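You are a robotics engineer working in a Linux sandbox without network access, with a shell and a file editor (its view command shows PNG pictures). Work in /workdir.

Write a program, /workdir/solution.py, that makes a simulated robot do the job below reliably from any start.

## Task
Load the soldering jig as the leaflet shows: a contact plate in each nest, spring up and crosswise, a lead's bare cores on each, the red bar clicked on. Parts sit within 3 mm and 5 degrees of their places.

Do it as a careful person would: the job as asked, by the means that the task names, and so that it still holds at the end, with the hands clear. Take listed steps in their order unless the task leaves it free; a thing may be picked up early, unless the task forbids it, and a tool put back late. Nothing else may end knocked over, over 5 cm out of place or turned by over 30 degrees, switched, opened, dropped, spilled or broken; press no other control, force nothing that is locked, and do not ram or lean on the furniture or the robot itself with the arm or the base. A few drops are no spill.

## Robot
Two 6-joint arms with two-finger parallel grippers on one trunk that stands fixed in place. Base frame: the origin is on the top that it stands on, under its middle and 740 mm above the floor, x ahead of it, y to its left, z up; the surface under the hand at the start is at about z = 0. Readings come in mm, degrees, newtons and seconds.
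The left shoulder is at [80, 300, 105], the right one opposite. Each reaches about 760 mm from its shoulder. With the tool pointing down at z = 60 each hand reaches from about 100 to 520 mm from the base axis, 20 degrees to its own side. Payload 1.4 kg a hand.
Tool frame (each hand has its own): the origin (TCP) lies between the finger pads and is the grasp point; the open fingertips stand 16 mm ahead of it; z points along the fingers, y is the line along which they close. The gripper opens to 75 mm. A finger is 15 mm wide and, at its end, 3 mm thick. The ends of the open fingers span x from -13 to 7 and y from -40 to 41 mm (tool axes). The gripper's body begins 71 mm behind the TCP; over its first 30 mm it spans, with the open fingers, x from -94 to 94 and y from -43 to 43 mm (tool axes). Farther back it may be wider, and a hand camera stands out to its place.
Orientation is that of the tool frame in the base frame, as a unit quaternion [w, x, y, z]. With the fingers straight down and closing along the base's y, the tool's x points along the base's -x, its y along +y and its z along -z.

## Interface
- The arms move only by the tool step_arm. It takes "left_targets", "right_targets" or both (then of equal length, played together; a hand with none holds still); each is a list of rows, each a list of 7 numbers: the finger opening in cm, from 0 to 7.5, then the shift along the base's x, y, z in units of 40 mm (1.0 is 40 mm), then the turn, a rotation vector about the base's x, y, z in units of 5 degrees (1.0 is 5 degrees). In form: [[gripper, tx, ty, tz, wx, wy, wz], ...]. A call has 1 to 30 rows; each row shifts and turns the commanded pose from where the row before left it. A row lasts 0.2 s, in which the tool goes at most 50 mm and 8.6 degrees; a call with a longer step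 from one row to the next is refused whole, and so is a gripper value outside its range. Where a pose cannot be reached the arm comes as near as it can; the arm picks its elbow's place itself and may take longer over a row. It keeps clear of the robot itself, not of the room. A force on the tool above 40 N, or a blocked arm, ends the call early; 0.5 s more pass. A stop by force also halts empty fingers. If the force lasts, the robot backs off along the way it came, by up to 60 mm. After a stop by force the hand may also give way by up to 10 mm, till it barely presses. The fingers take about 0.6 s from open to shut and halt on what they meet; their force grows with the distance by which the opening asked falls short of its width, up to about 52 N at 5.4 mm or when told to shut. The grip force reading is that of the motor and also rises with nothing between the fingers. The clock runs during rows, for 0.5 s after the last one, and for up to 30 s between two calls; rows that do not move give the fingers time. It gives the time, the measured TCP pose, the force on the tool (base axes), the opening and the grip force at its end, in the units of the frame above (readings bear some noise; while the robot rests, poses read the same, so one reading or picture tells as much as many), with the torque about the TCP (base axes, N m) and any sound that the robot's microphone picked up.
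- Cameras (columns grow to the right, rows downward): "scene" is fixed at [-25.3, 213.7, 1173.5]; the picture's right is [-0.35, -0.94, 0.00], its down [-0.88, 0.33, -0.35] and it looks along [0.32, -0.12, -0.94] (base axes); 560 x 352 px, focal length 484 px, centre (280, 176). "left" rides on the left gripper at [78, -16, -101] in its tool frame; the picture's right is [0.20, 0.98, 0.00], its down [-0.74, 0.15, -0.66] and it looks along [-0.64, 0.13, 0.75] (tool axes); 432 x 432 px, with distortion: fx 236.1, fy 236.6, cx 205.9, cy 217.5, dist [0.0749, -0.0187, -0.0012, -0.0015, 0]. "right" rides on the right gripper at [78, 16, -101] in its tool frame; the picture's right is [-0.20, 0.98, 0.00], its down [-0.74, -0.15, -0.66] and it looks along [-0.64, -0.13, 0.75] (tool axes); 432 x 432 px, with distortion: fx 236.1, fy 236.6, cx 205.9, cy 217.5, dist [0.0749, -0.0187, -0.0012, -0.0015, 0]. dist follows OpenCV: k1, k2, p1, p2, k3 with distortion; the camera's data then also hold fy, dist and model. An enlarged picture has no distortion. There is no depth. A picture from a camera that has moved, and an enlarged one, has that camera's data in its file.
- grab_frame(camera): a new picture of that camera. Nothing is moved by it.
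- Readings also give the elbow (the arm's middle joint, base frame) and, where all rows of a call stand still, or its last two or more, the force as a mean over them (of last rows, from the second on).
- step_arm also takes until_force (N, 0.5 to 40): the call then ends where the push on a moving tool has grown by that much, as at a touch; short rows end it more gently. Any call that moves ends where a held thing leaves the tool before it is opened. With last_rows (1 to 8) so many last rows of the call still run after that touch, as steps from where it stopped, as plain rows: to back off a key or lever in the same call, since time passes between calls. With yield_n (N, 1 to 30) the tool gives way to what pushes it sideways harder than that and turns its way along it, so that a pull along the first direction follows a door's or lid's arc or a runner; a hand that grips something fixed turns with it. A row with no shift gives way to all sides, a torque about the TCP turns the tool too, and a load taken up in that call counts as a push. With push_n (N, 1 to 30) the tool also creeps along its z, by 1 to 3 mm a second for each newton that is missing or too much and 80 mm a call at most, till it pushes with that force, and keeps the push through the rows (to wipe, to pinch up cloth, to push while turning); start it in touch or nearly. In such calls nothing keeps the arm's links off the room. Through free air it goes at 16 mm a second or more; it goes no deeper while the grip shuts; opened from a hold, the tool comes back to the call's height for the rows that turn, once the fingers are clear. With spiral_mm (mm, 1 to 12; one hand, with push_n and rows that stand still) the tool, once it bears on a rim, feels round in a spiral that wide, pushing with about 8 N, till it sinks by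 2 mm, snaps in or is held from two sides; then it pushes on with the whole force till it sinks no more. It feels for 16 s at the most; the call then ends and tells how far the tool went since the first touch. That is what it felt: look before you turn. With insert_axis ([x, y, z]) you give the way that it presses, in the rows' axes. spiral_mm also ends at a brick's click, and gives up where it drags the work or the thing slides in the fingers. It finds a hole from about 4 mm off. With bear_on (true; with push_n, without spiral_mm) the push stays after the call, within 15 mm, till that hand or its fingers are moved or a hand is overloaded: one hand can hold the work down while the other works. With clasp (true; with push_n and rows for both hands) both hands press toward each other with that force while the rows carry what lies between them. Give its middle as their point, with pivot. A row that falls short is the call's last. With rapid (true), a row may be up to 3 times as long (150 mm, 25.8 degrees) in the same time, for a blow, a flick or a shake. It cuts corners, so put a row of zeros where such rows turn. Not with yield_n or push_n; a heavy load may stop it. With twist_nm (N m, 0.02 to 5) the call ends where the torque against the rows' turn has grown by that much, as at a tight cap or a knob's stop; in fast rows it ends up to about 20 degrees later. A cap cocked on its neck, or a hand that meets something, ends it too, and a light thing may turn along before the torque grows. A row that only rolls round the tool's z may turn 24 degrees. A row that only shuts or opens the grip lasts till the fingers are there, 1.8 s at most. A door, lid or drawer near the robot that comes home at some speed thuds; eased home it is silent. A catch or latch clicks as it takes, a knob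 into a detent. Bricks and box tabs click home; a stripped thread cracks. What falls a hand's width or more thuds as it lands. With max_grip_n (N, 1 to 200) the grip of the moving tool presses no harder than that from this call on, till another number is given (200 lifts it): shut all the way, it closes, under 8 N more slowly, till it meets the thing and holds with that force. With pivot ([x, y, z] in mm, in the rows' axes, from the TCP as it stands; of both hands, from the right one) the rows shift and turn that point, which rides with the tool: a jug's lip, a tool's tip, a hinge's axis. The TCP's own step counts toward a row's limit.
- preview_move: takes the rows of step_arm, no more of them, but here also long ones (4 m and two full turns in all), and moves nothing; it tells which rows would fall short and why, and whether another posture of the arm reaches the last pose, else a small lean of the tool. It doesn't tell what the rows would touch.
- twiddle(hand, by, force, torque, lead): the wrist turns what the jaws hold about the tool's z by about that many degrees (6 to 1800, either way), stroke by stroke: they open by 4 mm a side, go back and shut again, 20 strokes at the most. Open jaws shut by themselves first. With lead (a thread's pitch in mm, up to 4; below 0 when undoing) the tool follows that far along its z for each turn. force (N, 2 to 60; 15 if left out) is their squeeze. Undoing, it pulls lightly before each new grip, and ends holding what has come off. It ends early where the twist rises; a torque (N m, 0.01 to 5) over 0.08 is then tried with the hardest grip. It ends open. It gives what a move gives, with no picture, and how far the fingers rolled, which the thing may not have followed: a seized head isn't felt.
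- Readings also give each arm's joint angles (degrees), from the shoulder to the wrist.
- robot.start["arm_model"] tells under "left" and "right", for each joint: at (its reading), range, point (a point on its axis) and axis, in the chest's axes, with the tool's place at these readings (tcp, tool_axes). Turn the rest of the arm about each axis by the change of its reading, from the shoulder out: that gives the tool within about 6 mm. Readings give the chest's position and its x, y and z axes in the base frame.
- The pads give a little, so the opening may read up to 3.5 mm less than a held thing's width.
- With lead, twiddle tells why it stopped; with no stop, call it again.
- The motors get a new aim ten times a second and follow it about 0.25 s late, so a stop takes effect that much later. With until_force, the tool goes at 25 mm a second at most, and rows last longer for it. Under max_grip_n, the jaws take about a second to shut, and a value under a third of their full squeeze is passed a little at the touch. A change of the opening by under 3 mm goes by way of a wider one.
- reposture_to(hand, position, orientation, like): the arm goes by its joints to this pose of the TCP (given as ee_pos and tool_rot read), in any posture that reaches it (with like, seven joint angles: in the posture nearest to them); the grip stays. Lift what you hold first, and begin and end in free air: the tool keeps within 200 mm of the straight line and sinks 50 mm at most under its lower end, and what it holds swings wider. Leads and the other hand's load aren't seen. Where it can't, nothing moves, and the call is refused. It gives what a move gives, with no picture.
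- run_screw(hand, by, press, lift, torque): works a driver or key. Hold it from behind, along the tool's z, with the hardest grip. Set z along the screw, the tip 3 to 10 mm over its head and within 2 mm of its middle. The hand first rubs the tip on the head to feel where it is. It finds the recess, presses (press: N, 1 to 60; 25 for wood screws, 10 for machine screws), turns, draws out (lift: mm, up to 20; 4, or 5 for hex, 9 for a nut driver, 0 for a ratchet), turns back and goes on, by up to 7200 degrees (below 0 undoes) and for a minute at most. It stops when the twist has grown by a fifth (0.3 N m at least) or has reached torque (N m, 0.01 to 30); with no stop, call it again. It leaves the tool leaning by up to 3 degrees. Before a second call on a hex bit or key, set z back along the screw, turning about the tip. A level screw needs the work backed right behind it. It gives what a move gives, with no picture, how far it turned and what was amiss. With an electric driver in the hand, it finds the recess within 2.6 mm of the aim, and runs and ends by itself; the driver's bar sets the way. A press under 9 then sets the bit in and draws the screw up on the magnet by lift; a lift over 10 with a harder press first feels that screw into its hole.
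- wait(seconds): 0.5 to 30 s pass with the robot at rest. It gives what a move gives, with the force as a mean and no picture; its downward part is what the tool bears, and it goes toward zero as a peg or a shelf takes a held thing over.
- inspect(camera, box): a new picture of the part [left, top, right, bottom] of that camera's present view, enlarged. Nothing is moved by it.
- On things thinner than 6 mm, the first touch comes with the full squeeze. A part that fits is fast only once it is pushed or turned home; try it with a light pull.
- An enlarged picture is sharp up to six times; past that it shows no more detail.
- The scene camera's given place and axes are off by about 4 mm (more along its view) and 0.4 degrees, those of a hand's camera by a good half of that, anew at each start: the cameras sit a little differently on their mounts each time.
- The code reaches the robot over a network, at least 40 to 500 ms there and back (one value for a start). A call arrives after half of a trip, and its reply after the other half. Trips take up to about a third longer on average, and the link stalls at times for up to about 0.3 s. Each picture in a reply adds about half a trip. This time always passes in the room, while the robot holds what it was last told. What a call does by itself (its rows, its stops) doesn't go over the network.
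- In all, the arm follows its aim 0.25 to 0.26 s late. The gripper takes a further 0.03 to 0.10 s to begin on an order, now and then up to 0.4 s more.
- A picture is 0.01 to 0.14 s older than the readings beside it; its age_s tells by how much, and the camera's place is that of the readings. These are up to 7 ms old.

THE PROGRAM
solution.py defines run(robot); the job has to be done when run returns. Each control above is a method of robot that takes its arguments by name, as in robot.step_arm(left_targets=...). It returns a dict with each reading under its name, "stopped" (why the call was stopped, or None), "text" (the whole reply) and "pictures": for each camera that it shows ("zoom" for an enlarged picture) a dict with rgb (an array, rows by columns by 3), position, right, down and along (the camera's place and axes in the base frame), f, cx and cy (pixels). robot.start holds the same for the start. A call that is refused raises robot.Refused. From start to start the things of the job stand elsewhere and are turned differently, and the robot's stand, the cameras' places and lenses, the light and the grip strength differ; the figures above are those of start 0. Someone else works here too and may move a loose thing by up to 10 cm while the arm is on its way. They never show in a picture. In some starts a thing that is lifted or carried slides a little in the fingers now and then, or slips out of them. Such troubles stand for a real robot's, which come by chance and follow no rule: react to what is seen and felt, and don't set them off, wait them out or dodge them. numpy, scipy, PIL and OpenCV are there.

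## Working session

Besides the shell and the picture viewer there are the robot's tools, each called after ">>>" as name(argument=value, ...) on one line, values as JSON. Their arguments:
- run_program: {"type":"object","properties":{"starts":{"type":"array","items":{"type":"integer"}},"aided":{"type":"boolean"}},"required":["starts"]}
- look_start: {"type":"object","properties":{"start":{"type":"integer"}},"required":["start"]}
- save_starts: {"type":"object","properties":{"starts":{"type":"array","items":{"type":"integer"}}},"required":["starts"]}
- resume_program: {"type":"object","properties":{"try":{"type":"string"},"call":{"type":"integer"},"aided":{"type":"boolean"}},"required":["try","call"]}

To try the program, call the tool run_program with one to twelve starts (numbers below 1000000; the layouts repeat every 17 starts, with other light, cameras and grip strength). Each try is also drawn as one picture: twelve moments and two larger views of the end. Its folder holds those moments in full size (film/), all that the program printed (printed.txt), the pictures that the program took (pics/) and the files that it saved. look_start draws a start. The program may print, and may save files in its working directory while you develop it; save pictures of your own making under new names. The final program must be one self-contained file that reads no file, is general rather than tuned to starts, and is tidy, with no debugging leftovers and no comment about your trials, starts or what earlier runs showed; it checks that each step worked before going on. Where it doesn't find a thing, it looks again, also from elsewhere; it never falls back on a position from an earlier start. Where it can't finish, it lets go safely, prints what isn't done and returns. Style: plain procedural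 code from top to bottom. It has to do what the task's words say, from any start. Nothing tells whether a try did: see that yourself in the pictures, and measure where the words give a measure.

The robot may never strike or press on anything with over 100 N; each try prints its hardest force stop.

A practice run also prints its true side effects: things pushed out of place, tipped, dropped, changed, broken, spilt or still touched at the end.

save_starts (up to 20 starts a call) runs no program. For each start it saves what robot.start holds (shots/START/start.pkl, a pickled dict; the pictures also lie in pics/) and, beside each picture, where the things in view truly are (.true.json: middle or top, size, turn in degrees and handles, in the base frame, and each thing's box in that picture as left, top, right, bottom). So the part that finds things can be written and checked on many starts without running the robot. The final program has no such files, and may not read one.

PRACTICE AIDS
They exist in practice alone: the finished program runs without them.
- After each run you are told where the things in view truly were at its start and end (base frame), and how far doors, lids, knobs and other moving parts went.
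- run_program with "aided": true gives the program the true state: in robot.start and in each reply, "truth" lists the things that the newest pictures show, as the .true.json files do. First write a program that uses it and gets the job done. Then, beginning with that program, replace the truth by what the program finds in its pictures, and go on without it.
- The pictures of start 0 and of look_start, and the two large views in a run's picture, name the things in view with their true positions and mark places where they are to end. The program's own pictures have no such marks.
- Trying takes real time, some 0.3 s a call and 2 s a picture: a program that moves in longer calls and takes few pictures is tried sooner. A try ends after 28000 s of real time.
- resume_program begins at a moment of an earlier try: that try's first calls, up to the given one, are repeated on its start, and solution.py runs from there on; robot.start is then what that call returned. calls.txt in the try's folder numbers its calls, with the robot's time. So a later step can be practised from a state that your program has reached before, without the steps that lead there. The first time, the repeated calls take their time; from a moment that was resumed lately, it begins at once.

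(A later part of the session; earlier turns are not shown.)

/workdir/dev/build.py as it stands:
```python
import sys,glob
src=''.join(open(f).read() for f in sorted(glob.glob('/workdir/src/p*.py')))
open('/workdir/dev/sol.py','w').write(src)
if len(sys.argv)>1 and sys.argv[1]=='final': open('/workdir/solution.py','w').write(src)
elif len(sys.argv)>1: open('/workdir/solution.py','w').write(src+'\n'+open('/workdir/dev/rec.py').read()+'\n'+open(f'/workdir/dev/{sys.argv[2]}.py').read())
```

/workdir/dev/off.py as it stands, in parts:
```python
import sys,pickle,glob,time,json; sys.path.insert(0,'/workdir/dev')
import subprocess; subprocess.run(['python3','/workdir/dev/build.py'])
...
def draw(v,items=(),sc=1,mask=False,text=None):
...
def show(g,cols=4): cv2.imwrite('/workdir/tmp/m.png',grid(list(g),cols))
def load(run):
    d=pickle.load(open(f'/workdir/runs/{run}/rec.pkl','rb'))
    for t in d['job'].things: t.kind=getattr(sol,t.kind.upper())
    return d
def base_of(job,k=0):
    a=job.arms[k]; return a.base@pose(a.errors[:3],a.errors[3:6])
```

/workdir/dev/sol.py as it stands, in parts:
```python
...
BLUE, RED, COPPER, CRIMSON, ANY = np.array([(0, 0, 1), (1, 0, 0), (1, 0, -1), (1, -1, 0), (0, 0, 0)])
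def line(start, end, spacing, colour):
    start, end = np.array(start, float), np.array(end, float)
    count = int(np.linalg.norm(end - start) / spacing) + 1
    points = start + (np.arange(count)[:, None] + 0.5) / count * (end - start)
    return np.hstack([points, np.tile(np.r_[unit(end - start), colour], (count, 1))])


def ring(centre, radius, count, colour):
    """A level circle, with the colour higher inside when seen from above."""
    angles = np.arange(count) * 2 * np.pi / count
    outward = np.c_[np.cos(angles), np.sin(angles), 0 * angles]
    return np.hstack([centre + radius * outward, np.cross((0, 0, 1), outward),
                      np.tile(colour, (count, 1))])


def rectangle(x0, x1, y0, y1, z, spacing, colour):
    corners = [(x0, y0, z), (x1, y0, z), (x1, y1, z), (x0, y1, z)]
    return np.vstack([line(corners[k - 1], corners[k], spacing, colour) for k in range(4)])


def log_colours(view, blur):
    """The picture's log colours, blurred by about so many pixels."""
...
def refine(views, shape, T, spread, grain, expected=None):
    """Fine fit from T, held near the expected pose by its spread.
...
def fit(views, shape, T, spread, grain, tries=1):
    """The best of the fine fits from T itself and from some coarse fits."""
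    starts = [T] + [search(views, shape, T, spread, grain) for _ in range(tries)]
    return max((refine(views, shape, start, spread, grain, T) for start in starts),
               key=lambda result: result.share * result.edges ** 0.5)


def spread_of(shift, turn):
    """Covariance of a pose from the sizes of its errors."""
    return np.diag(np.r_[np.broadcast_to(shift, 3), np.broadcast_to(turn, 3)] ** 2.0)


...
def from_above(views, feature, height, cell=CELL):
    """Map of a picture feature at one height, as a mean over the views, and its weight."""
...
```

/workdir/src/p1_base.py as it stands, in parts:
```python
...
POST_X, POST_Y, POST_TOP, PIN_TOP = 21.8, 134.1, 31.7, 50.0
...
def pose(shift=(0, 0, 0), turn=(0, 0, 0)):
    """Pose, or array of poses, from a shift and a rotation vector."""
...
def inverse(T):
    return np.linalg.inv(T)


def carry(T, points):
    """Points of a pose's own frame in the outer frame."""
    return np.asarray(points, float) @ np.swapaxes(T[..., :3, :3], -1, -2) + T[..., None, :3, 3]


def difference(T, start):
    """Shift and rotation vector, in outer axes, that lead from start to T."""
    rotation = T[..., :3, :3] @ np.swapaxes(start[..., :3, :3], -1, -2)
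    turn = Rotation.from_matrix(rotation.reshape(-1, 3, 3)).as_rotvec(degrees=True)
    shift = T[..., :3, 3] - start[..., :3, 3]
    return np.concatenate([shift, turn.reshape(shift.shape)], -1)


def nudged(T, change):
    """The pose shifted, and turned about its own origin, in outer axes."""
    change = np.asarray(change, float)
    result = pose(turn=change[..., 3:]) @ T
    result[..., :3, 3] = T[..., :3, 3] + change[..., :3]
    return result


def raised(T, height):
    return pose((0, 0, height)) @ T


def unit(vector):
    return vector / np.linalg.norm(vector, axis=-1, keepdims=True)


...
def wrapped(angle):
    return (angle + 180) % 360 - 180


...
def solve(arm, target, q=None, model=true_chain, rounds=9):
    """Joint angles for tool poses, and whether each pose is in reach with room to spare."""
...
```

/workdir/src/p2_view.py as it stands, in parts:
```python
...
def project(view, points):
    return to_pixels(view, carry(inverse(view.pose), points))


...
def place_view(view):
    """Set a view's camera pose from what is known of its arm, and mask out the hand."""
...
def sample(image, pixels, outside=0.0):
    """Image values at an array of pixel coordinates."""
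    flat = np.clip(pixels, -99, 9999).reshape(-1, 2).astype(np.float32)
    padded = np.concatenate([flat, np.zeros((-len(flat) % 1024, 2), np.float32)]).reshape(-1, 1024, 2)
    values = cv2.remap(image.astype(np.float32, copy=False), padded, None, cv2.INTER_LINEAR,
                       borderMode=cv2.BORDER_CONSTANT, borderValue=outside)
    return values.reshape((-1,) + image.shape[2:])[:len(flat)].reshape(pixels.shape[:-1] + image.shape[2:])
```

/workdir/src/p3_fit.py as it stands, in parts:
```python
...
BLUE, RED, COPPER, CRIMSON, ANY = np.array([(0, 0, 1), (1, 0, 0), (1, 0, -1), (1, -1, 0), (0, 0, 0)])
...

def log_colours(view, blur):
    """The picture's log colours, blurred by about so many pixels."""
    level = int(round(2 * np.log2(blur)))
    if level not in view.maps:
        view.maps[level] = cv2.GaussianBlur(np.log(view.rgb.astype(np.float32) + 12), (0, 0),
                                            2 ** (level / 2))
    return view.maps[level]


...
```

>>> run_program(starts=[0,6,11,4], aided=true)

```text
start 0: the program ran to its end; ended at 304 s after 187 calls; force stops 0; side effects: none; picture: runs/017_start0/film.png
truly, at the start (base frame, mm): riveted contact plate middle [368.0, 89.0, 19.0], turned -10.0 degrees; stripped lead middle [287.0, 460.0, 5.0], turned -38.0 degrees; riveted contact plate middle [503.0, -192.0, 7.0], turned 92.0 degrees; stripped lead middle [411.0, 379.0, 21.0], turned -74.0 degrees; riveted contact plate middle [229.0, -300.0, 7.0], turned 1.0 degrees; stripped lead middle [256.0, 30.0, 17.0], turned 177.0 degrees; riveted contact plate middle [386.0, -70.0, 19.0], turned 169.0 degrees; stripped lead middle [443.0, 43.0, 17.0], turned 2.0 degrees; riveted contact plate middle [427.0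, -247.0, 25.0], turned 104.0 degrees; stripped lead middle [371.0, 254.0, 20.0], turned -84.0 degrees; clamp bar middle [438.0, -452.0, 14.0], turned -36.0 degrees; lead rack middle [423.0, 334.0, 11.0], turned -74.0 degrees; plate board middle [433.0, -242.0, 9.0], turned -90.0 degrees; plate board middle [320.0, -265.0, 9.0], turned -90.0 degrees; half-used wire spool middle [660.0, -400.0, 14.0], turned 110.0 degrees; taped grommet carton middle [650.0, 500.0, 43.0], turned -94.0 degrees
truly, at the end (base frame, mm): riveted contact plate middle [368.0, 89.0, 19.0], turned -10.0 degrees; stripped lead middle [287.0, 460.0, 5.0], turned -38.0 degrees; riveted contact plate middle [503.0, -290.0, 7.0], turned 96.0 degrees; stripped lead middle [411.0, 379.0, 21.0], turned -74.0 degrees; riveted contact plate middle [229.0, -300.0, 7.0], turned 1.0 degrees; stripped lead middle [256.0, 30.0, 17.0], turned 177.0 degrees; riveted contact plate middle [386.0, -70.0, 19.0], turned 169.0 degrees; stripped lead middle [443.0, 43.0, 17.0], turned 2.0 degrees; riveted contact plate middle [427.0, -247.0, 25.0], turned 104.0 degrees; stripped lead middle [371.0, 254.0, 20.0], turned -84.0 degrees; clamp bar middle [438.0, -452.0, 14.0], turned -36.0 degrees; shut rosin tin middle [630.0, -510.0, 11.0], turned -65.0 degrees; half-used wire spool middle [660.0, -400.0, 14.0], turned 110.0 degrees; plate board middle [433.0, -242.0, 9.0], turned -90.0 degrees; plate board middle [320.0, -265.0, 9.0], turned -90.0 degrees; lead rack middle [423.0, 334.0, 11.0], turned -74.0 degrees
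set up True 88.8 [7, 7] [array([ 3.45, -2.77, -1.08]), array([-1.73,  2.53,  3.18])]
survey 155.8 28
done 303.2

start 6: the program ran to its end; ended at 286 s after 183 calls; force stops 0; side effects: none; picture: runs/017_start6/film.png
truly, at the start (base frame, mm): riveted contact plate middle [402.0, -273.0, 7.0], turned -79.0 degrees; stripped lead middle [230.0, 394.0, 5.0], turned -57.0 degrees; riveted contact plate middle [328.0, -313.0, 5.0], turned 12.0 degrees; stripped lead middle [222.0, 73.0, 5.0], turned 91.0 degrees; riveted contact plate middle [191.0, -444.0, 12.0], turned 113.0 degrees; stripped lead middle [239.0, 212.0, 21.0], turned -94.0 degrees; riveted contact plate middle [288.0, -457.0, 7.0], turned -26.0 degrees; stripped lead middle [236.0, 166.0, 21.0], turned -94.0 degrees; clamp bar middle [321.0, -545.0, 14.0], turned 5.0 degrees; plate board middle [194.0, -384.0, 9.0], turned -92.0 degrees; lead rack middle [238.0, 212.0, 11.0], turned -94.0 degrees; taped grommet carton middle [600.0, 400.0, 43.0], turned -94.0 degrees; plate board middle [380.0, -375.0, 9.0], turned -86.0 degrees; shut rosin tin middle [580.0, -610.0, 11.0], turned -65.0 degrees
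truly, at the end (base frame, mm): riveted contact plate middle [402.0, -273.0, 7.0], turned -79.0 degrees; stripped lead middle [230.0, 394.0, 5.0], turned -57.0 degrees; riveted contact plate middle [328.0, -313.0, 5.0], turned 12.0 degrees; stripped lead middle [222.0, 73.0, 5.0], turned 91.0 degrees; riveted contact plate middle [191.0, -444.0, 12.0], turned 113.0 degrees; stripped lead middle [239.0, 212.0, 21.0], turned -94.0 degrees; riveted contact plate middle [288.0, -457.0, 7.0], turned -26.0 degrees; stripped lead middle [236.0, 166.0, 21.0], turned -94.0 degrees; riveted contact plate middle [292.0, -121.0, 19.0], turned 104.0 degrees; stripped lead middle [395.0, -63.0, 17.0], turned -3.0 degrees; clamp bar middle [321.0, -545.0, 14.0], turned 5.0 degrees; leaflet middle [589.0, -124.0, 133.0], turned -92.0 degrees; plate board middle [380.0, -375.0, 9.0], turned -86.0 degrees; lead rack middle [238.0, 212.0, 11.0], turned -94.0 degrees; plate board middle [194.0, -384.0, 9.0], turned -92.0 degrees; taped grommet carton middle [600.0, 400.0, 43.0], turned -94.0 degrees
set up True 101.5 [7, 7] [array([-1.68, -0.48,  3.65]), array([ 1.82,  0.05, -4.67])]
survey 161.2 26
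done 285.4

start 11: the program ran to its end; ended at 285 s after 187 calls; force stops 0; side effects: none; picture: runs/017_start11/film.png
truly, at the start (base frame, mm): riveted contact plate middle [439.0, -179.0, 7.0], turned -48.0 degrees; stripped lead middle [321.0, 540.0, 5.0], turned -70.0 degrees; riveted contact plate middle [459.0, -81.0, 19.0], turned -63.0 degrees; stripped lead middle [354.0, 393.0, 21.0], turned -87.0 degrees; stripped lead middle [357.0, 346.0, 21.0], turned -87.0 degrees; stripped lead middle [283.0, 260.0, 19.0], turned -68.0 degrees; riveted contact plate middle [315.0, -203.0, 7.0], turned 114.0 degrees; clamp bar middle [252.0, -407.0, 14.0], turned -167.0 degrees; lead rack middle [356.0, 346.0, 11.0], turned -87.0 degrees; plate board middle [349.0, -246.0, 9.0], turned -93.0 degrees; plate board middle [270.0, -215.0, 9.0], turned -90.0 degrees; half-used wire spool middle [610.0, -350.0, 14.0], turned 110.0 degrees; shut rosin tin middle [580.0, -460.0, 11.0], turned -65.0 degrees; leaflet middle [592.0, 55.0, 133.0], turned -90.0 degrees; taped grommet carton middle [600.0, 550.0, 43.0], turned -94.0 degrees
truly, at the end (base frame, mm): riveted contact plate middle [439.0, -179.0, 7.0], turned -48.0 degrees; stripped lead middle [321.0, 540.0, 5.0], turned -70.0 degrees; riveted contact plate middle [459.0, -81.0, 19.0], turned -63.0 degrees; stripped lead middle [354.0, 393.0, 21.0], turned -87.0 degrees; riveted contact plate middle [184.0, -204.0, 7.0], turned 118.0 degrees; stripped lead middle [357.0, 346.0, 21.0], turned -87.0 degrees; stripped lead middle [283.0, 260.0, 19.0], turned -68.0 degrees; stripped lead middle [272.0, 50.0, 17.0], turned -4.0 degrees; clamp bar middle [252.0, -407.0, 14.0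], turned -167.0 degrees; plate board middle [270.0, -215.0, 9.0], turned -90.0 degrees; plate board middle [349.0, -246.0, 9.0], turned -93.0 degrees; leaflet middle [592.0, 55.0, 133.0], turned -90.0 degrees; lead rack middle [356.0, 346.0, 11.0], turned -87.0 degrees; shut rosin tin middle [580.0, -460.0, 11.0], turned -65.0 degrees; half-used wire spool middle [610.0, -350.0, 14.0], turned 110.0 degrees
set up True 100.8 [7, 7] [array([ 2.08, -0.31, -1.26]), array([-0.29, -0.36, -2.11])]
survey 165.6 26
done 285.1

start 4: the program ran to its end; ended at 334 s after 202 calls; force stops 0; side effects: none; picture: runs/017_start4/film.png
truly, at the start (base frame, mm): riveted contact plate middle [380.0, 151.0, 19.0], turned 115.0 degrees; stripped lead middle [310.0, 660.0, 21.0], turned -88.0 degrees; riveted contact plate middle [408.0, -105.0, 14.0], turned -2.0 degrees; riveted contact plate middle [262.0, -91.0, 7.0], turned -164.0 degrees; stripped lead middle [260.0, 725.0, 5.0], turned 83.0 degrees; riveted contact plate middle [349.0, 269.0, 19.0], turned -71.0 degrees; stripped lead middle [314.0, 519.0, 21.0], turned -88.0 degrees; riveted contact plate middle [479.0, -52.0, 7.0], turned 102.0 degrees; stripped lead middle [316.0, 472.0, 21.0], turned -88.0 degrees; clamp bar middle [373.0, -221.0, 14.0], turned -32.0 degrees; leaflet middle [638.0, 260.0, 133.0], turned -92.0 degrees; shut rosin tin middle [630.0, -260.0, 11.0], turned -65.0 degrees; lead rack middle [312.0, 566.0, 11.0], turned -88.0 degrees; plate board middle [423.0, -9.0, 9.0], turned -92.0 degrees; plate board middle [320.0, -15.0, 9.0], turned -90.0 degrees; half-used wire spool middle [660.0, -150.0, 14.0], turned 110.0 degrees
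truly, at the end (base frame, mm): riveted contact plate middle [380.0, 151.0, 19.0], turned 115.0 degrees; stripped lead middle [310.0, 660.0, 21.0], turned -88.0 degrees; riveted contact plate middle [408.0, -105.0, 14.0], turned -2.0 degrees; stripped lead middle [311.0, 613.0, 21.0], turned -88.0 degrees; riveted contact plate middle [250.0, -14.0, 7.0], turned -163.0 degrees; stripped lead middle [260.0, 725.0, 5.0], turned 83.0 degrees; riveted contact plate middle [349.0, 269.0, 19.0], turned -71.0 degrees; stripped lead middle [314.0, 519.0, 21.0], turned -88.0 degrees; riveted contact plate middle [479.0, -52.0, 7.0], turned 102.0 degrees; stripped lead middle [316.0, 472.0, 21.0], turned -88.0 degrees; clamp bar middle [373.0, -221.0, 14.0], turned -32.0 degrees; lead rack middle [312.0, 566.0, 11.0], turned -88.0 degrees; taped grommet carton middle [650.0, 750.0, 43.0], turned -94.0 degrees
set up False 130.6 [7, 3] [array([-1.14, -0.74, -0.79]), array([-0.48,  0.15,  1.86])]
survey 203.7 30
done 333.8
```

```bash
cd /workdir && cat >> dev/off.py <<'E'
def true_base(d):
    """robot base in the jig frame, from the truth of the fixed stock (tin at jig (260,-510))"""
    tin=[t for t in d['truth'] if 'tin' in t['name']][0]['centre']; return pose((260-tin[0],-510-tin[1],0))
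def true_pose(d,t):
    return true_base(d)@pose(t['centre'],(0,0,t['yaw']+90*('stripped' in t['name'])))
E
cat > tmp/a.py <<'E'
import sys; sys.path.insert(0,'/workdir/dev')
from off import *
g=[]
def rect(v,T,x0,x1,h,z,r=.125):
    X,Y=np.meshgrid(np.arange(x0,x1,r),np.arange(h,-h,-r)); im=sample(v.rgb,project(v,carry(T,np.stack([X,Y,0*X+z],-1))))
    im=(255*(im[...,::-1]/255)**.6).astype(np.uint8).copy()
    for x in range(int(x0//5*5+5),int(x1),5):
        u=int((x-x0)/r); cv2.line(im,(u,0),(u,8),(255,0,0)); 
        if x%10==0: cv2.putText(im,str(x),(u-10,20),0,.4,(255,0,0))
    for y in range(-10,11,5): cv2.line(im,(0,int((h-y)/r)),(8,int((h-y)/r)),(255,0,0))
    return im
for run in('017_start0','017_start6'):
    d=load(run); n=0
    for a in d['job'].arms: print(difference(inverse(base_of(d['job'],a.side=='right')),inverse(true_base(d))))
    for t,vs in d['close']:
        if len(vs)==3 and t['centre'][2]==21 and n<2:
            T=true_pose(d,t); n+=1; print(t['tilt'],carry(inverse(T),[vs[0].pose[:3,3]]))
            g+=[rect(vs[1],T,-135,-45,17,0),rect(vs[2],T,55,140,17,0)]
show(g,2)
E
python3 tmp/a.py
```

```text
[-7.87  2.61 -2.75  0.01  0.63  0.35]
[ 8.88  4.1  -4.02  0.43  0.94  0.2 ]
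0 [[ 27.07 -70.14 176.01]]
0 [[ -8.92  61.07 174.34]]
[-2.62 -1.51  1.28 -0.26  0.49 -0.06]
[-5.39 -0.2  -5.76  0.47  1.62 -0.02]
0 [[ 18.21 -58.35 169.97]]
0 [[-15.22  65.77 165.85]]
```

View /workdir/tmp/m.png

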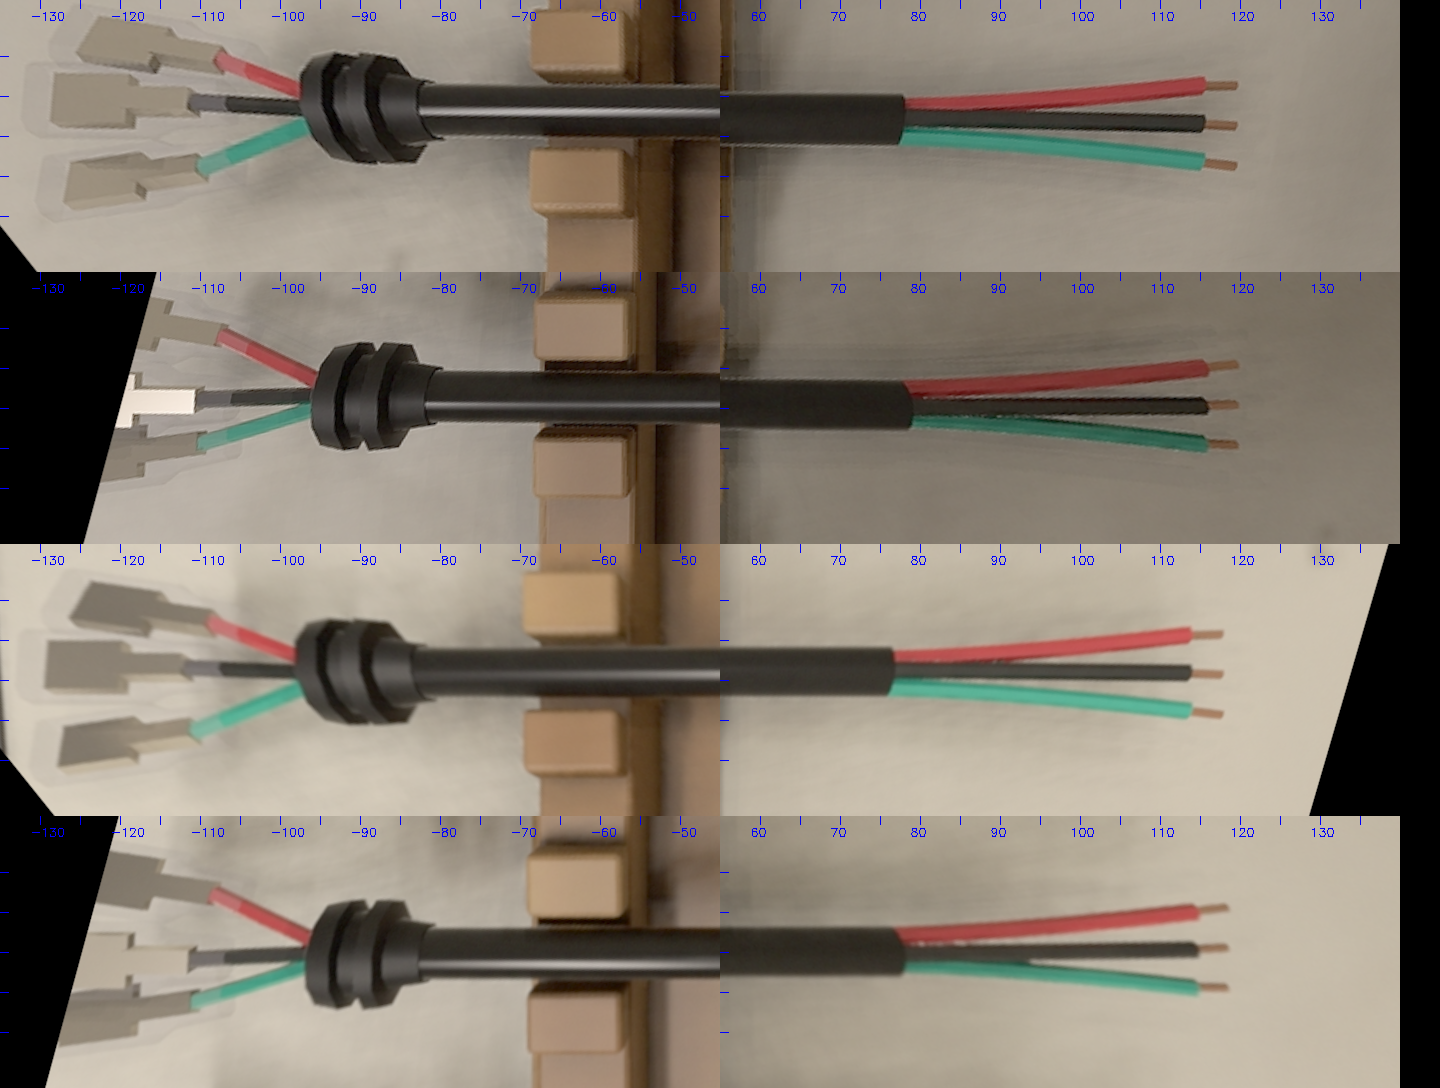

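```bash
cd /workdir
cat > tmp/a.py <<'E'
import sys; sys.path.insert(0,'/workdir/dev')
from off import *
from scipy.optimize import least_squares
def box_edges(eye,low,high,spacing,colour,all_top=False):
    low,high=np.array(low,float),np.array(high,float); E=[]
    facing=np.array([eye<low,eye>high]); ends=np.array([low,high])
    for k in range(3):
        i,j=(k+1)%3,(k+2)%3
        for a,b in itertools.product((0,1),(0,1)):
            if facing[a,i]!=facing[b,j]:
                p=np.zeros((2,3)); p[:,k]=ends[:,k]; p[:,i]=ends[a,i]; p[:,j]=ends[b,j]
                if np.cross(p[1]-p[0],(low+high)/2-p[0])@(eye-p[0])<0: p=p[::-1]
                E.append(line(*p,spacing,colour))
    return np.vstack(E)
P=np.array([146,11,12,33,7,28,134.1,3.6,0])
def shp(p):
    def f(eye):
        return np.vstack([box_edges(eye,(-p[0],-p[1],p[8]),(p[0],p[1],p[2]),6.01,CRIMSON),rectangle(-p[3]+1,p[3]-1,-p[4]+1,p[4]-1,p[5],5,ANY),ring((p[6],0,p[2]),p[7],12,-RED),ring((-p[6],0,p[2]),p[7],12,-RED)])
    return f
g=[]
for run in('017_start0','017_start6','017_start11'):
    d=load(run); C=[(t,vs) for t,vs in d['close'] if 'bar' in t['name']]
    T=raised(true_pose(d,C[0][0]),-14); V=[v for t,vs in C for v in vs]
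    r=fit(V,shp(P),T,spread_of((3,3,2),1),.3,2); print(r.share,difference(r.pose,T))
    if run=='017_start0': g+=[draw(v,[(shp(P),r.pose)],.9) for v in V[1:4]+V[5:6]]
    else: g+=[draw(v,[(shp(P),r.pose)],.9) for v in (V[1],V[5])]
show(g)
E
python3 tmp/a.py
```

```text
0.3180943789656521 [-9.36  1.53  4.64  1.91 -2.05 -0.05]
0.4633483849944365 [-4.54 -1.34  0.21 -0.88  1.17 -0.61]
0.316066608141015 [-6.68 -1.48  0.97  0.66  0.27 -0.45]
```

View /workdir/tmp/m.png

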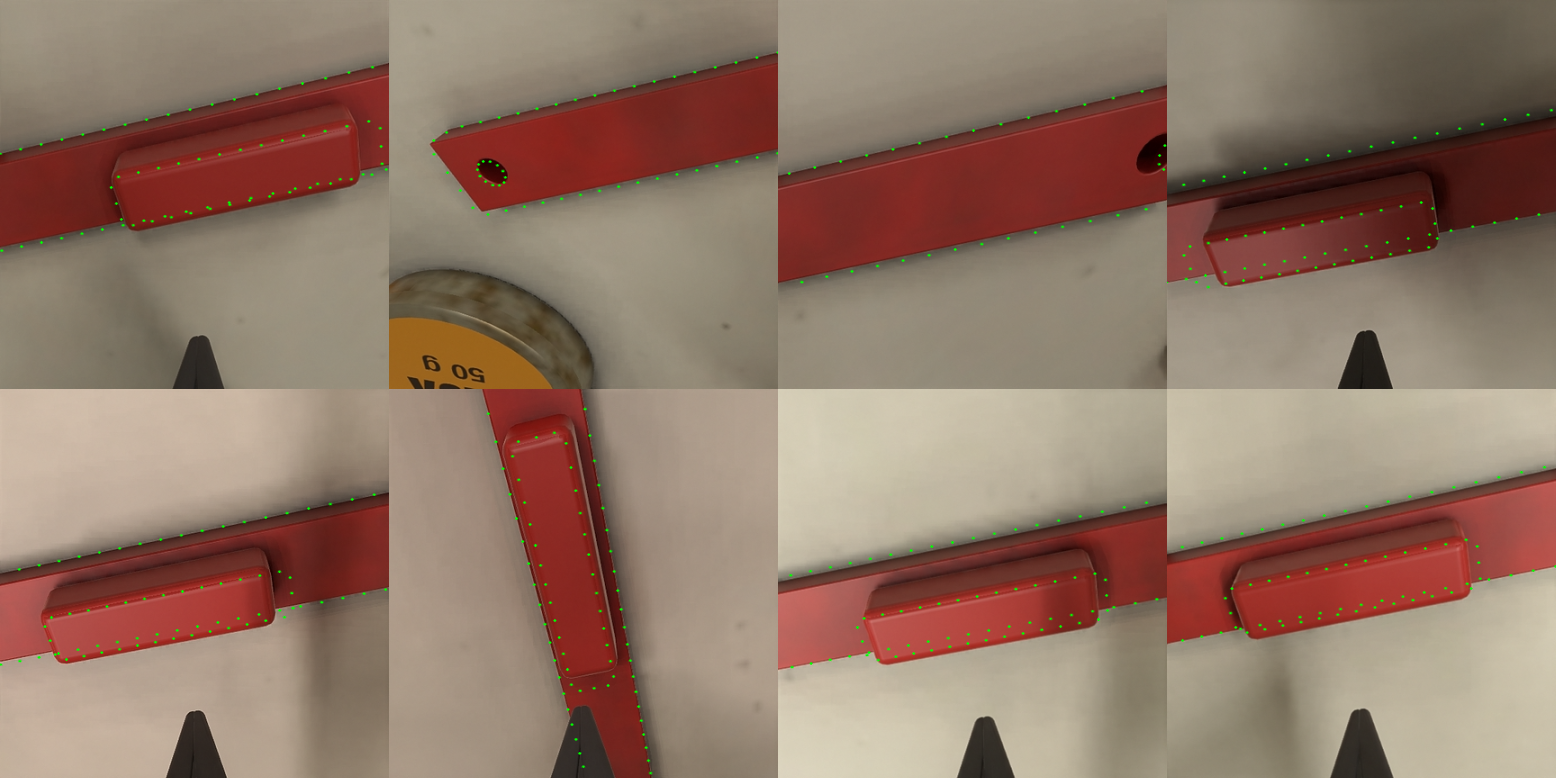

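```bash
cd /workdir && cat >> dev/off.py <<'E'
from scipy.optimize import least_squares
def learn_shape(mk,P0,S,groups,rounds=(2.5,1.5,.8,.5),sig=(3,3,1.5,1,1,1)):
    """groups: list of [views,T]; fits params and poses"""
    p=np.array(P0,float); n=len(p); T0=[T for _,T in groups]
    for R in rounds:
        obs=[]
        for gi,(V,T) in enumerate(groups):
            for v in V:
                eye=carry(inverse(T),[v.pose[:3,3]])[0]; E=mk(p)(eye); W=carry(T,E[:,:3]); px=project(v,W)
                nn=unit(project(v,W+.1*E[:,3:6]@T[:3,:3].T)-px)[:,::-1]*(1,-1); sc=v.f/np.linalg.norm(eye); w=max(.8,R*sc/5)
                st=np.diff(sample(log_colours(v,w),px[:,None]+nn[:,None]*w*np.arange(-6.5,7)[:,None]),axis=1)
                g=np.where(E[:,None,6:].any(-1),(st*E[:,None,6:]).sum(-1),abs(st).max(-1))
                i=g[:,1:-1].argmax(1)+1; k=np.arange(len(g)); a,b,c=g[k,i-1],g[k,i],g[k,i+1]
                ok=(b>.03)&(b>a)&(b>c)&(sample(v.free,px)>.99); off=w*(i-6+.5*(a-c)/np.minimum(a-2*b+c,-1e-6))
                obs.append((gi,v,eye,px+nn*off[:,None],nn,ok,sc))
        def res(x):
            out=[(x[:n]-P0)/S]; Ts=[nudged(T,x[n+6*j:n+6*j+6]) for j,(_,T) in enumerate(groups)]; f=mk(x[:n])
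            out+=[difference(T,t0)/sig for T,t0 in zip(Ts,T0)]
            for gi,v,eye,px,nn,ok,sc in obs:
                E=f(eye)
                out.append(((project(v,carry(Ts[gi],E[:,:3]))-px)*nn).sum(1)[ok]/sc/(R/3) if len(E)==len(ok) else np.zeros(ok.sum()))
            return np.concatenate(out)
        x=least_squares(res,np.r_[p,np.zeros(6*len(groups))],loss='cauchy',max_nfev=8).x; p=x[:n]; e=np.median(abs(res(x)))*R/3
        for j,g in enumerate(groups): g[1]=nudged(g[1],x[n+6*j:n+6*j+6])
    print(p,'median mm',round(e,3)); return p
E
python3 - <<'E'
s=open('/workdir/tmp/a.py').read()
s=s[:s.index("P=np.array")]+'''P=np.array([146,11,10,29.5,6.7,27.5,134.1,3.6])
def shp(p):
    def f(eye):
        return np.vstack([box_edges(eye,(-p[0],-p[1],0),(p[0],p[1],p[2]),6.21,CRIMSON),box_edges(eye,(-p[3],-p[4],p[2]),(p[3],p[4],p[5]),5.1,ANY),ring((p[6],0,p[2]),p[7],12,-RED),ring((-p[6],0,p[2]),p[7],12,-RED)])
    return f
G=[];TT=[]
for run in('017_start0','017_start6','017_start11'):
    d=load(run); C=[(t,vs) for t,vs in d['close'] if 'bar' in t['name']]
    T=raised(true_pose(d,C[0][0]),-14)
    for t,V in C: G.append([V,fit(V,shp(P),T,spread_of((4,4,3),.5),.4,3).pose]); TT.append(T)
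p=learn_shape(shp,P,np.array([.3,.3,2,2,2,1,1,1]),G,sig=(5,5,5,1,1,1))
for g,T in zip(G,TT): print(difference(g[1],T),refine(g[0],shp(p),g[1],spread_of(2,1),.3).share)
show([draw(v,[(shp(p),G[k][1])],.9) for k,v in [(0,G[0][0][1]),(0,G[0][0][2]),(3,G[3][0][1]),(5,G[5][0][1])]])
'''
open('/workdir/tmp/a.py','w').write(s)
E
python3 tmp/a.py
```

```text
[ 187.63 -142.03  104.22    0.2    43.65  -27.25   88.34    3.6 ] median mm 0.0
[-17.44 -68.29 -70.94  -0.25  16.24   0.04] 0.007029975602327766
[-8.57 -1.61 55.18  1.52 11.12 -0.24] 0.08364448391464305
[ -4.63   5.87  41.19  34.49 -16.95  -2.11] 0.022285641231586314
[  74.47 -118.96  101.18   96.56   27.4     1.65] 0.0
[ -43.24 -150.54   54.15   -0.28    4.15   14.88] 0.03999935301154518
[  14.11  -39.62   43.77 -162.82   -0.57  -14.25] 0.050311212764403986
```

View /workdir/tmp/m.png

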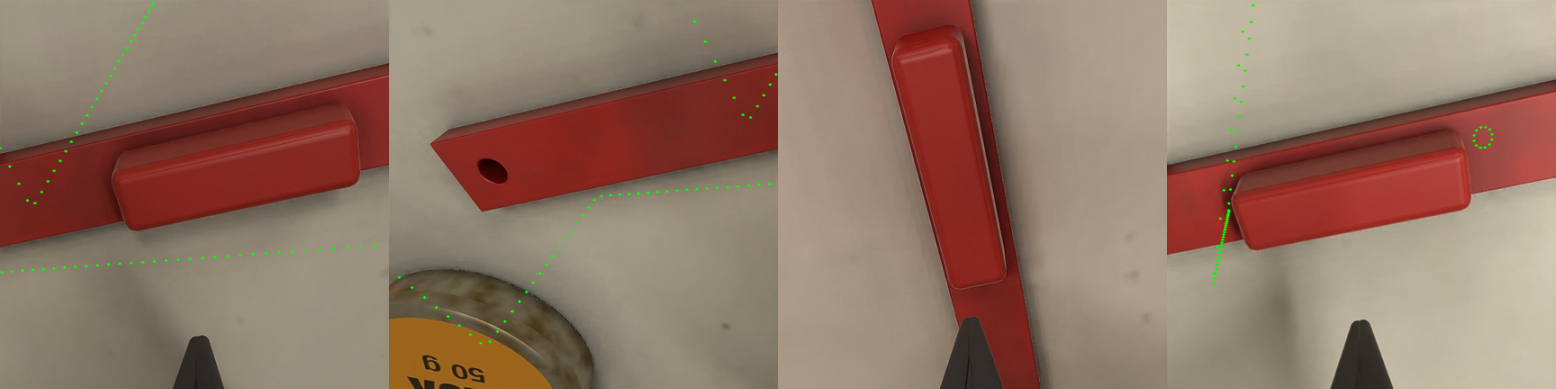

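```bash
cd /workdir && python3 - <<'E'
p='/workdir/dev/off.py'; s=open(p).read()
s=s.replace("x=least_squares(res,np.r_[p,np.zeros(6*len(groups))],loss='cauchy',max_nfev=8).x; p=x[:n]; e=np.median(abs(res(x)))*R/3",
"""x=np.r_[p,np.zeros(6*len(groups))]; r0=res(x); J=np.array([(res(x+1e-4*e)-r0)/1e-4 for e in np.eye(len(x))]).T; dx=0*x
        for _ in range(8):
            w=1/(1+(r0+J@dx)**2)**2; w[:len(x)]=1; dx=-np.linalg.solve(J.T@(J*w[:,None]),J.T@(w*r0))
        x=x+dx; p=x[:n]; e=np.median(abs(r0+J@dx))*R/3""").replace("rounds=(2.5,1.5,.8,.5)","rounds=(2.5,2,1.5,1,.8,.5,.5)")
open(p,'w').write(s)
E
python3 tmp/a.py
```

```text
[146.03  10.81   9.78  29.33   7.05  27.57 134.25   3.78] median mm 0.072
[-6.95  0.12  2.62 -0.97  0.27 -0.04] 0.528332705470683
[-8.48 -1.74  3.41 -0.41  0.21 -0.27] 0.7533644337563963
[-6.38 -0.68  2.72 -0.55  0.25 -0.42] 0.7449529223386422
[-6.9  -1.38  0.42  3.15  0.47 -0.51] 0.7339771264767927
[-6.37 -1.88  3.02 -0.61  0.11 -0.49] 0.6335911744756129
[-6.37 -1.16  2.83 -0.09  0.22 -0.38] 0.6435958948630612
```

View /workdir/tmp/m.png

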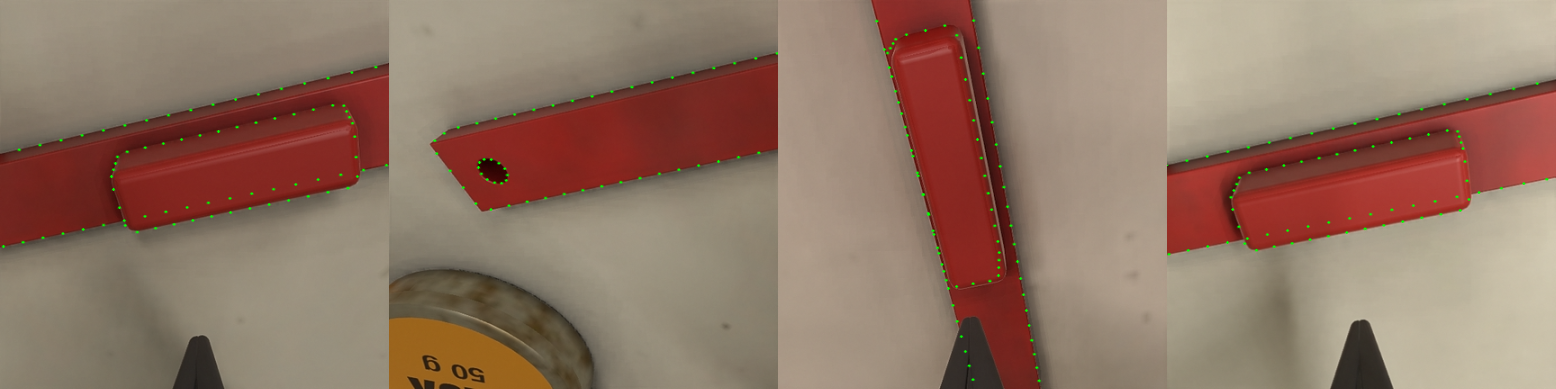

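```bash
cd /workdir
python3 - <<'E'
p='/workdir/src/p3_fit.py'; s=open(p).read()
s=s.replace('''def log_colours''','''def box_outline(eye, low, high, spacing, colour):
    """The outline of a box as seen from eye, with the colour higher inside."""
    ends = np.array([low, high], float)
    facing, edges = np.array([eye < ends[0], eye > ends[1]]), [np.zeros((0, 9))]
    for k, a, b in itertools.product(range(3), (0, 1), (0, 1)):
        i, j = (k + 1) % 3, (k + 2) % 3
        if facing[a, i] != facing[b, j]:
            corners = ends.copy()
            corners[:, i], corners[:, j] = ends[a, i], ends[b, j]
            if np.cross(corners[1] - corners[0], ends.mean(0) - corners[0]) @ (eye - corners[0]) < 0:
                corners = corners[::-1]
            edges.append(line(*corners, spacing, colour))
    return np.vstack(edges)


def rod_outline(eye, start, end, radii, spacing, colour):
    """The two sides of a round rod as seen from eye, with the colour higher inside."""
    start, end = np.array(start, float), np.array(end, float)
    left = unit(np.cross(eye - start, end - start))
    first, last = np.broadcast_to(radii, 2)
    return np.vstack([line(start - first * left, end - last * left, spacing, colour),
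                      line(end + last * left, start + first * left, spacing, colour)])


def unhidden(edges, eye, low, high):
    """The edges that a box does not hide from eye."""
    rays = eye - edges[:, :3] + 1e-9
    crossings = np.sort([(low - edges[:, :3]) / rays, (high - edges[:, :3]) / rays], axis=0)
    return edges[np.maximum(crossings[0].max(1), 0.003) > crossings[1].min(1)]


def log_colours''')
open(p,'w').write(s)
E
cat >> src/p4_shapes.py <<'E'


# A plate: the origin is under its disc, the spring stands along y, its foot points to -x.
DISC_RADIUS, DISC_TOP = 13.3, 3.0
SPRING_X = -3.0
CROSSBAR = np.array([(SPRING_X - 0.45, -14, 10.3), (SPRING_X + 0.45, 14, 14)])
STEM = np.array([(SPRING_X - 0.45, -2.7, 3.5), (SPRING_X + 0.45, 2.7, 10.3)])
NOTCHES = np.array([180, 102, 19, -52, -126])
RIVETS = ((-8.2, 0), (1.3, 8.2), (6.8, 5), (5, -7.1), (-4.6, -7.2))


def disc_shape(eye, notched=False):
    """The outline of a plate's black disc."""
    edges = ring((0, 0, 0), DISC_RADIUS, 60, -RED)
    if notched:
        angles = np.degrees(np.arctan2(edges[:, 1], edges[:, 0]))
        apart = np.abs(wrapped(angles[:, None] - NOTCHES)).min(1)
        edges[apart < 4, :2] *= 0.83
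        edges = edges[(apart < 4) | (apart > 13)]
    from_below = eye[2] < DISC_TOP / 2
    wall_seen = ((eye - edges[:, :3])[:, :2] * edges[:, :2]).sum(1) > 0
    edges[:, 2] = np.where(wall_seen == from_below, DISC_TOP - 0.2, 0.2)
    edges[:, 3:6] *= -1 if from_below else 1
    return edges


def plate_shape(eye):
    spring = np.vstack([box_outline(eye, *CROSSBAR, 2.5, ANY)]
                       + [line((SPRING_X, y, 4.5), (SPRING_X, y, 9), 2, ANY) for y in STEM[:, 1]])
    if eye[2] < DISC_TOP / 2:
        return np.vstack([disc_shape(eye, True), unhidden(spring, eye, (-12, -12, 0), (12, 12, DISC_TOP))]
                         + [ring((x, y, 0), 2.0, 8, -COPPER) for x, y in RIVETS])
    face = np.vstack([disc_shape(eye, True)]
                     + [ring((x, y, DISC_TOP + 0.4), 2.1, 8, COPPER) for x, y in RIVETS])
    return np.vstack([spring, unhidden(unhidden(face, eye, *CROSSBAR), eye, *STEM)])


# A lead: the origin is the middle of its grommet, x runs to the bare cores, the red one at +y.
CABLE_RADIUS, GROMMET_RADIUS, SHEATH_END, CORES_END = 3.0, 6.5, 166.5, 204.0


def lead_shape(eye):
    edges = [rod_outline(eye, (x0, 0, 0), (x1, 0, 0), radii, spacing, -RED)
             for x0, x1, radii, spacing in (
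                 (-6.8, -3.4, (3.9, GROMMET_RADIUS), 0.7), (-3.2, -1, GROMMET_RADIUS, 1),
                 (1, 3.8, GROMMET_RADIUS, 1), (6, 8.5, 3.7, 1.5), (11, SHEATH_END, CABLE_RADIUS, 5))]
    for side, colour in ((1, CRIMSON), (-1, -CRIMSON)):
        edges += [rod_outline(eye, (-9.5, side * 2.6, 0), (-18, side * 6.4, 0), 1.0, 1.8, colour),
                  rod_outline(eye, (180, side * 2.6, 0), (CORES_END, side * 5, 0), 1.0, 4, colour)]
    for x, y, forward, colour in ((SHEATH_END, 1.9, -1, CRIMSON), (SHEATH_END, -1.9, -1, -CRIMSON),
                                  (CORES_END, 0, 1, -RED), (CORES_END, -5, 1, -CRIMSON)):
        across = forward * 0.6 * unit(np.cross(eye - (x, y, 0), (1, 0, 0)))
        edges.append(line((x, y, 0) - across, (x, y, 0) + across, 0.5, colour))
    return np.vstack(edges)


# The bar: the origin is under its middle, x runs along it.
BEAM = np.array([(-146, -10.9, 0), (146, 10.9, 9.9)])
HANDLE = np.array([(-29.4, -7, 9.9), (29.4, 7, 27.6)])


def bar_shape(eye):
    beam = np.vstack([box_outline(eye, *BEAM, 6, CRIMSON)]
                     + [ring((x, 0, BEAM[1, 2]), 3.8, 12, -RED) for x in (-POST_Y, POST_Y)])
    return np.vstack([unhidden(beam, eye, *HANDLE), box_outline(eye, *HANDLE, 2.5, ANY)])
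E
cat > tmp/a.py <<'E'
import sys; sys.path.insert(0,'/workdir/dev')
from off import *
def darkness(view):
    if 'dark' not in view.maps:
        red=log_colours(view,1)[...,0]
        view.maps['dark']=np.clip(cv2.morphologyEx(red,cv2.MORPH_BLACKHAT,np.ones((61,61)))/.6-1,0,1)
    return view.maps['dark']
def dark2(view):
    L=log_colours(view,1); red=L[...,0]
    return np.clip(cv2.morphologyEx(red,cv2.MORPH_BLACKHAT,np.ones((61,61)))/.5-.8,0,1)*np.clip(1.6-(L[...,0]-L[...,1])/.25,0,1)
g=[]
for run in('017_start0','017_start6'):
    d=load(run); V=d['survey']+d['job'].views; t=time.time()
    for v in V: place_view(v)
    rgb=np.stack([from_above(V,lambda v:v.rgb[...,c],14)[0] for c in(2,1,0)],-1); print(time.time()-t)
    m=from_above(V,dark2,14)[0]
    g+=[rgb[60:360][::-1,::-1].astype(np.uint8),cv2.cvtColor((m[60:360][::-1,::-1]*255).astype(np.uint8),cv2.COLOR_GRAY2BGR)]
show(g,2)
E
python3 tmp/a.py
```

```text
6.460002899169922
4.241995096206665
```

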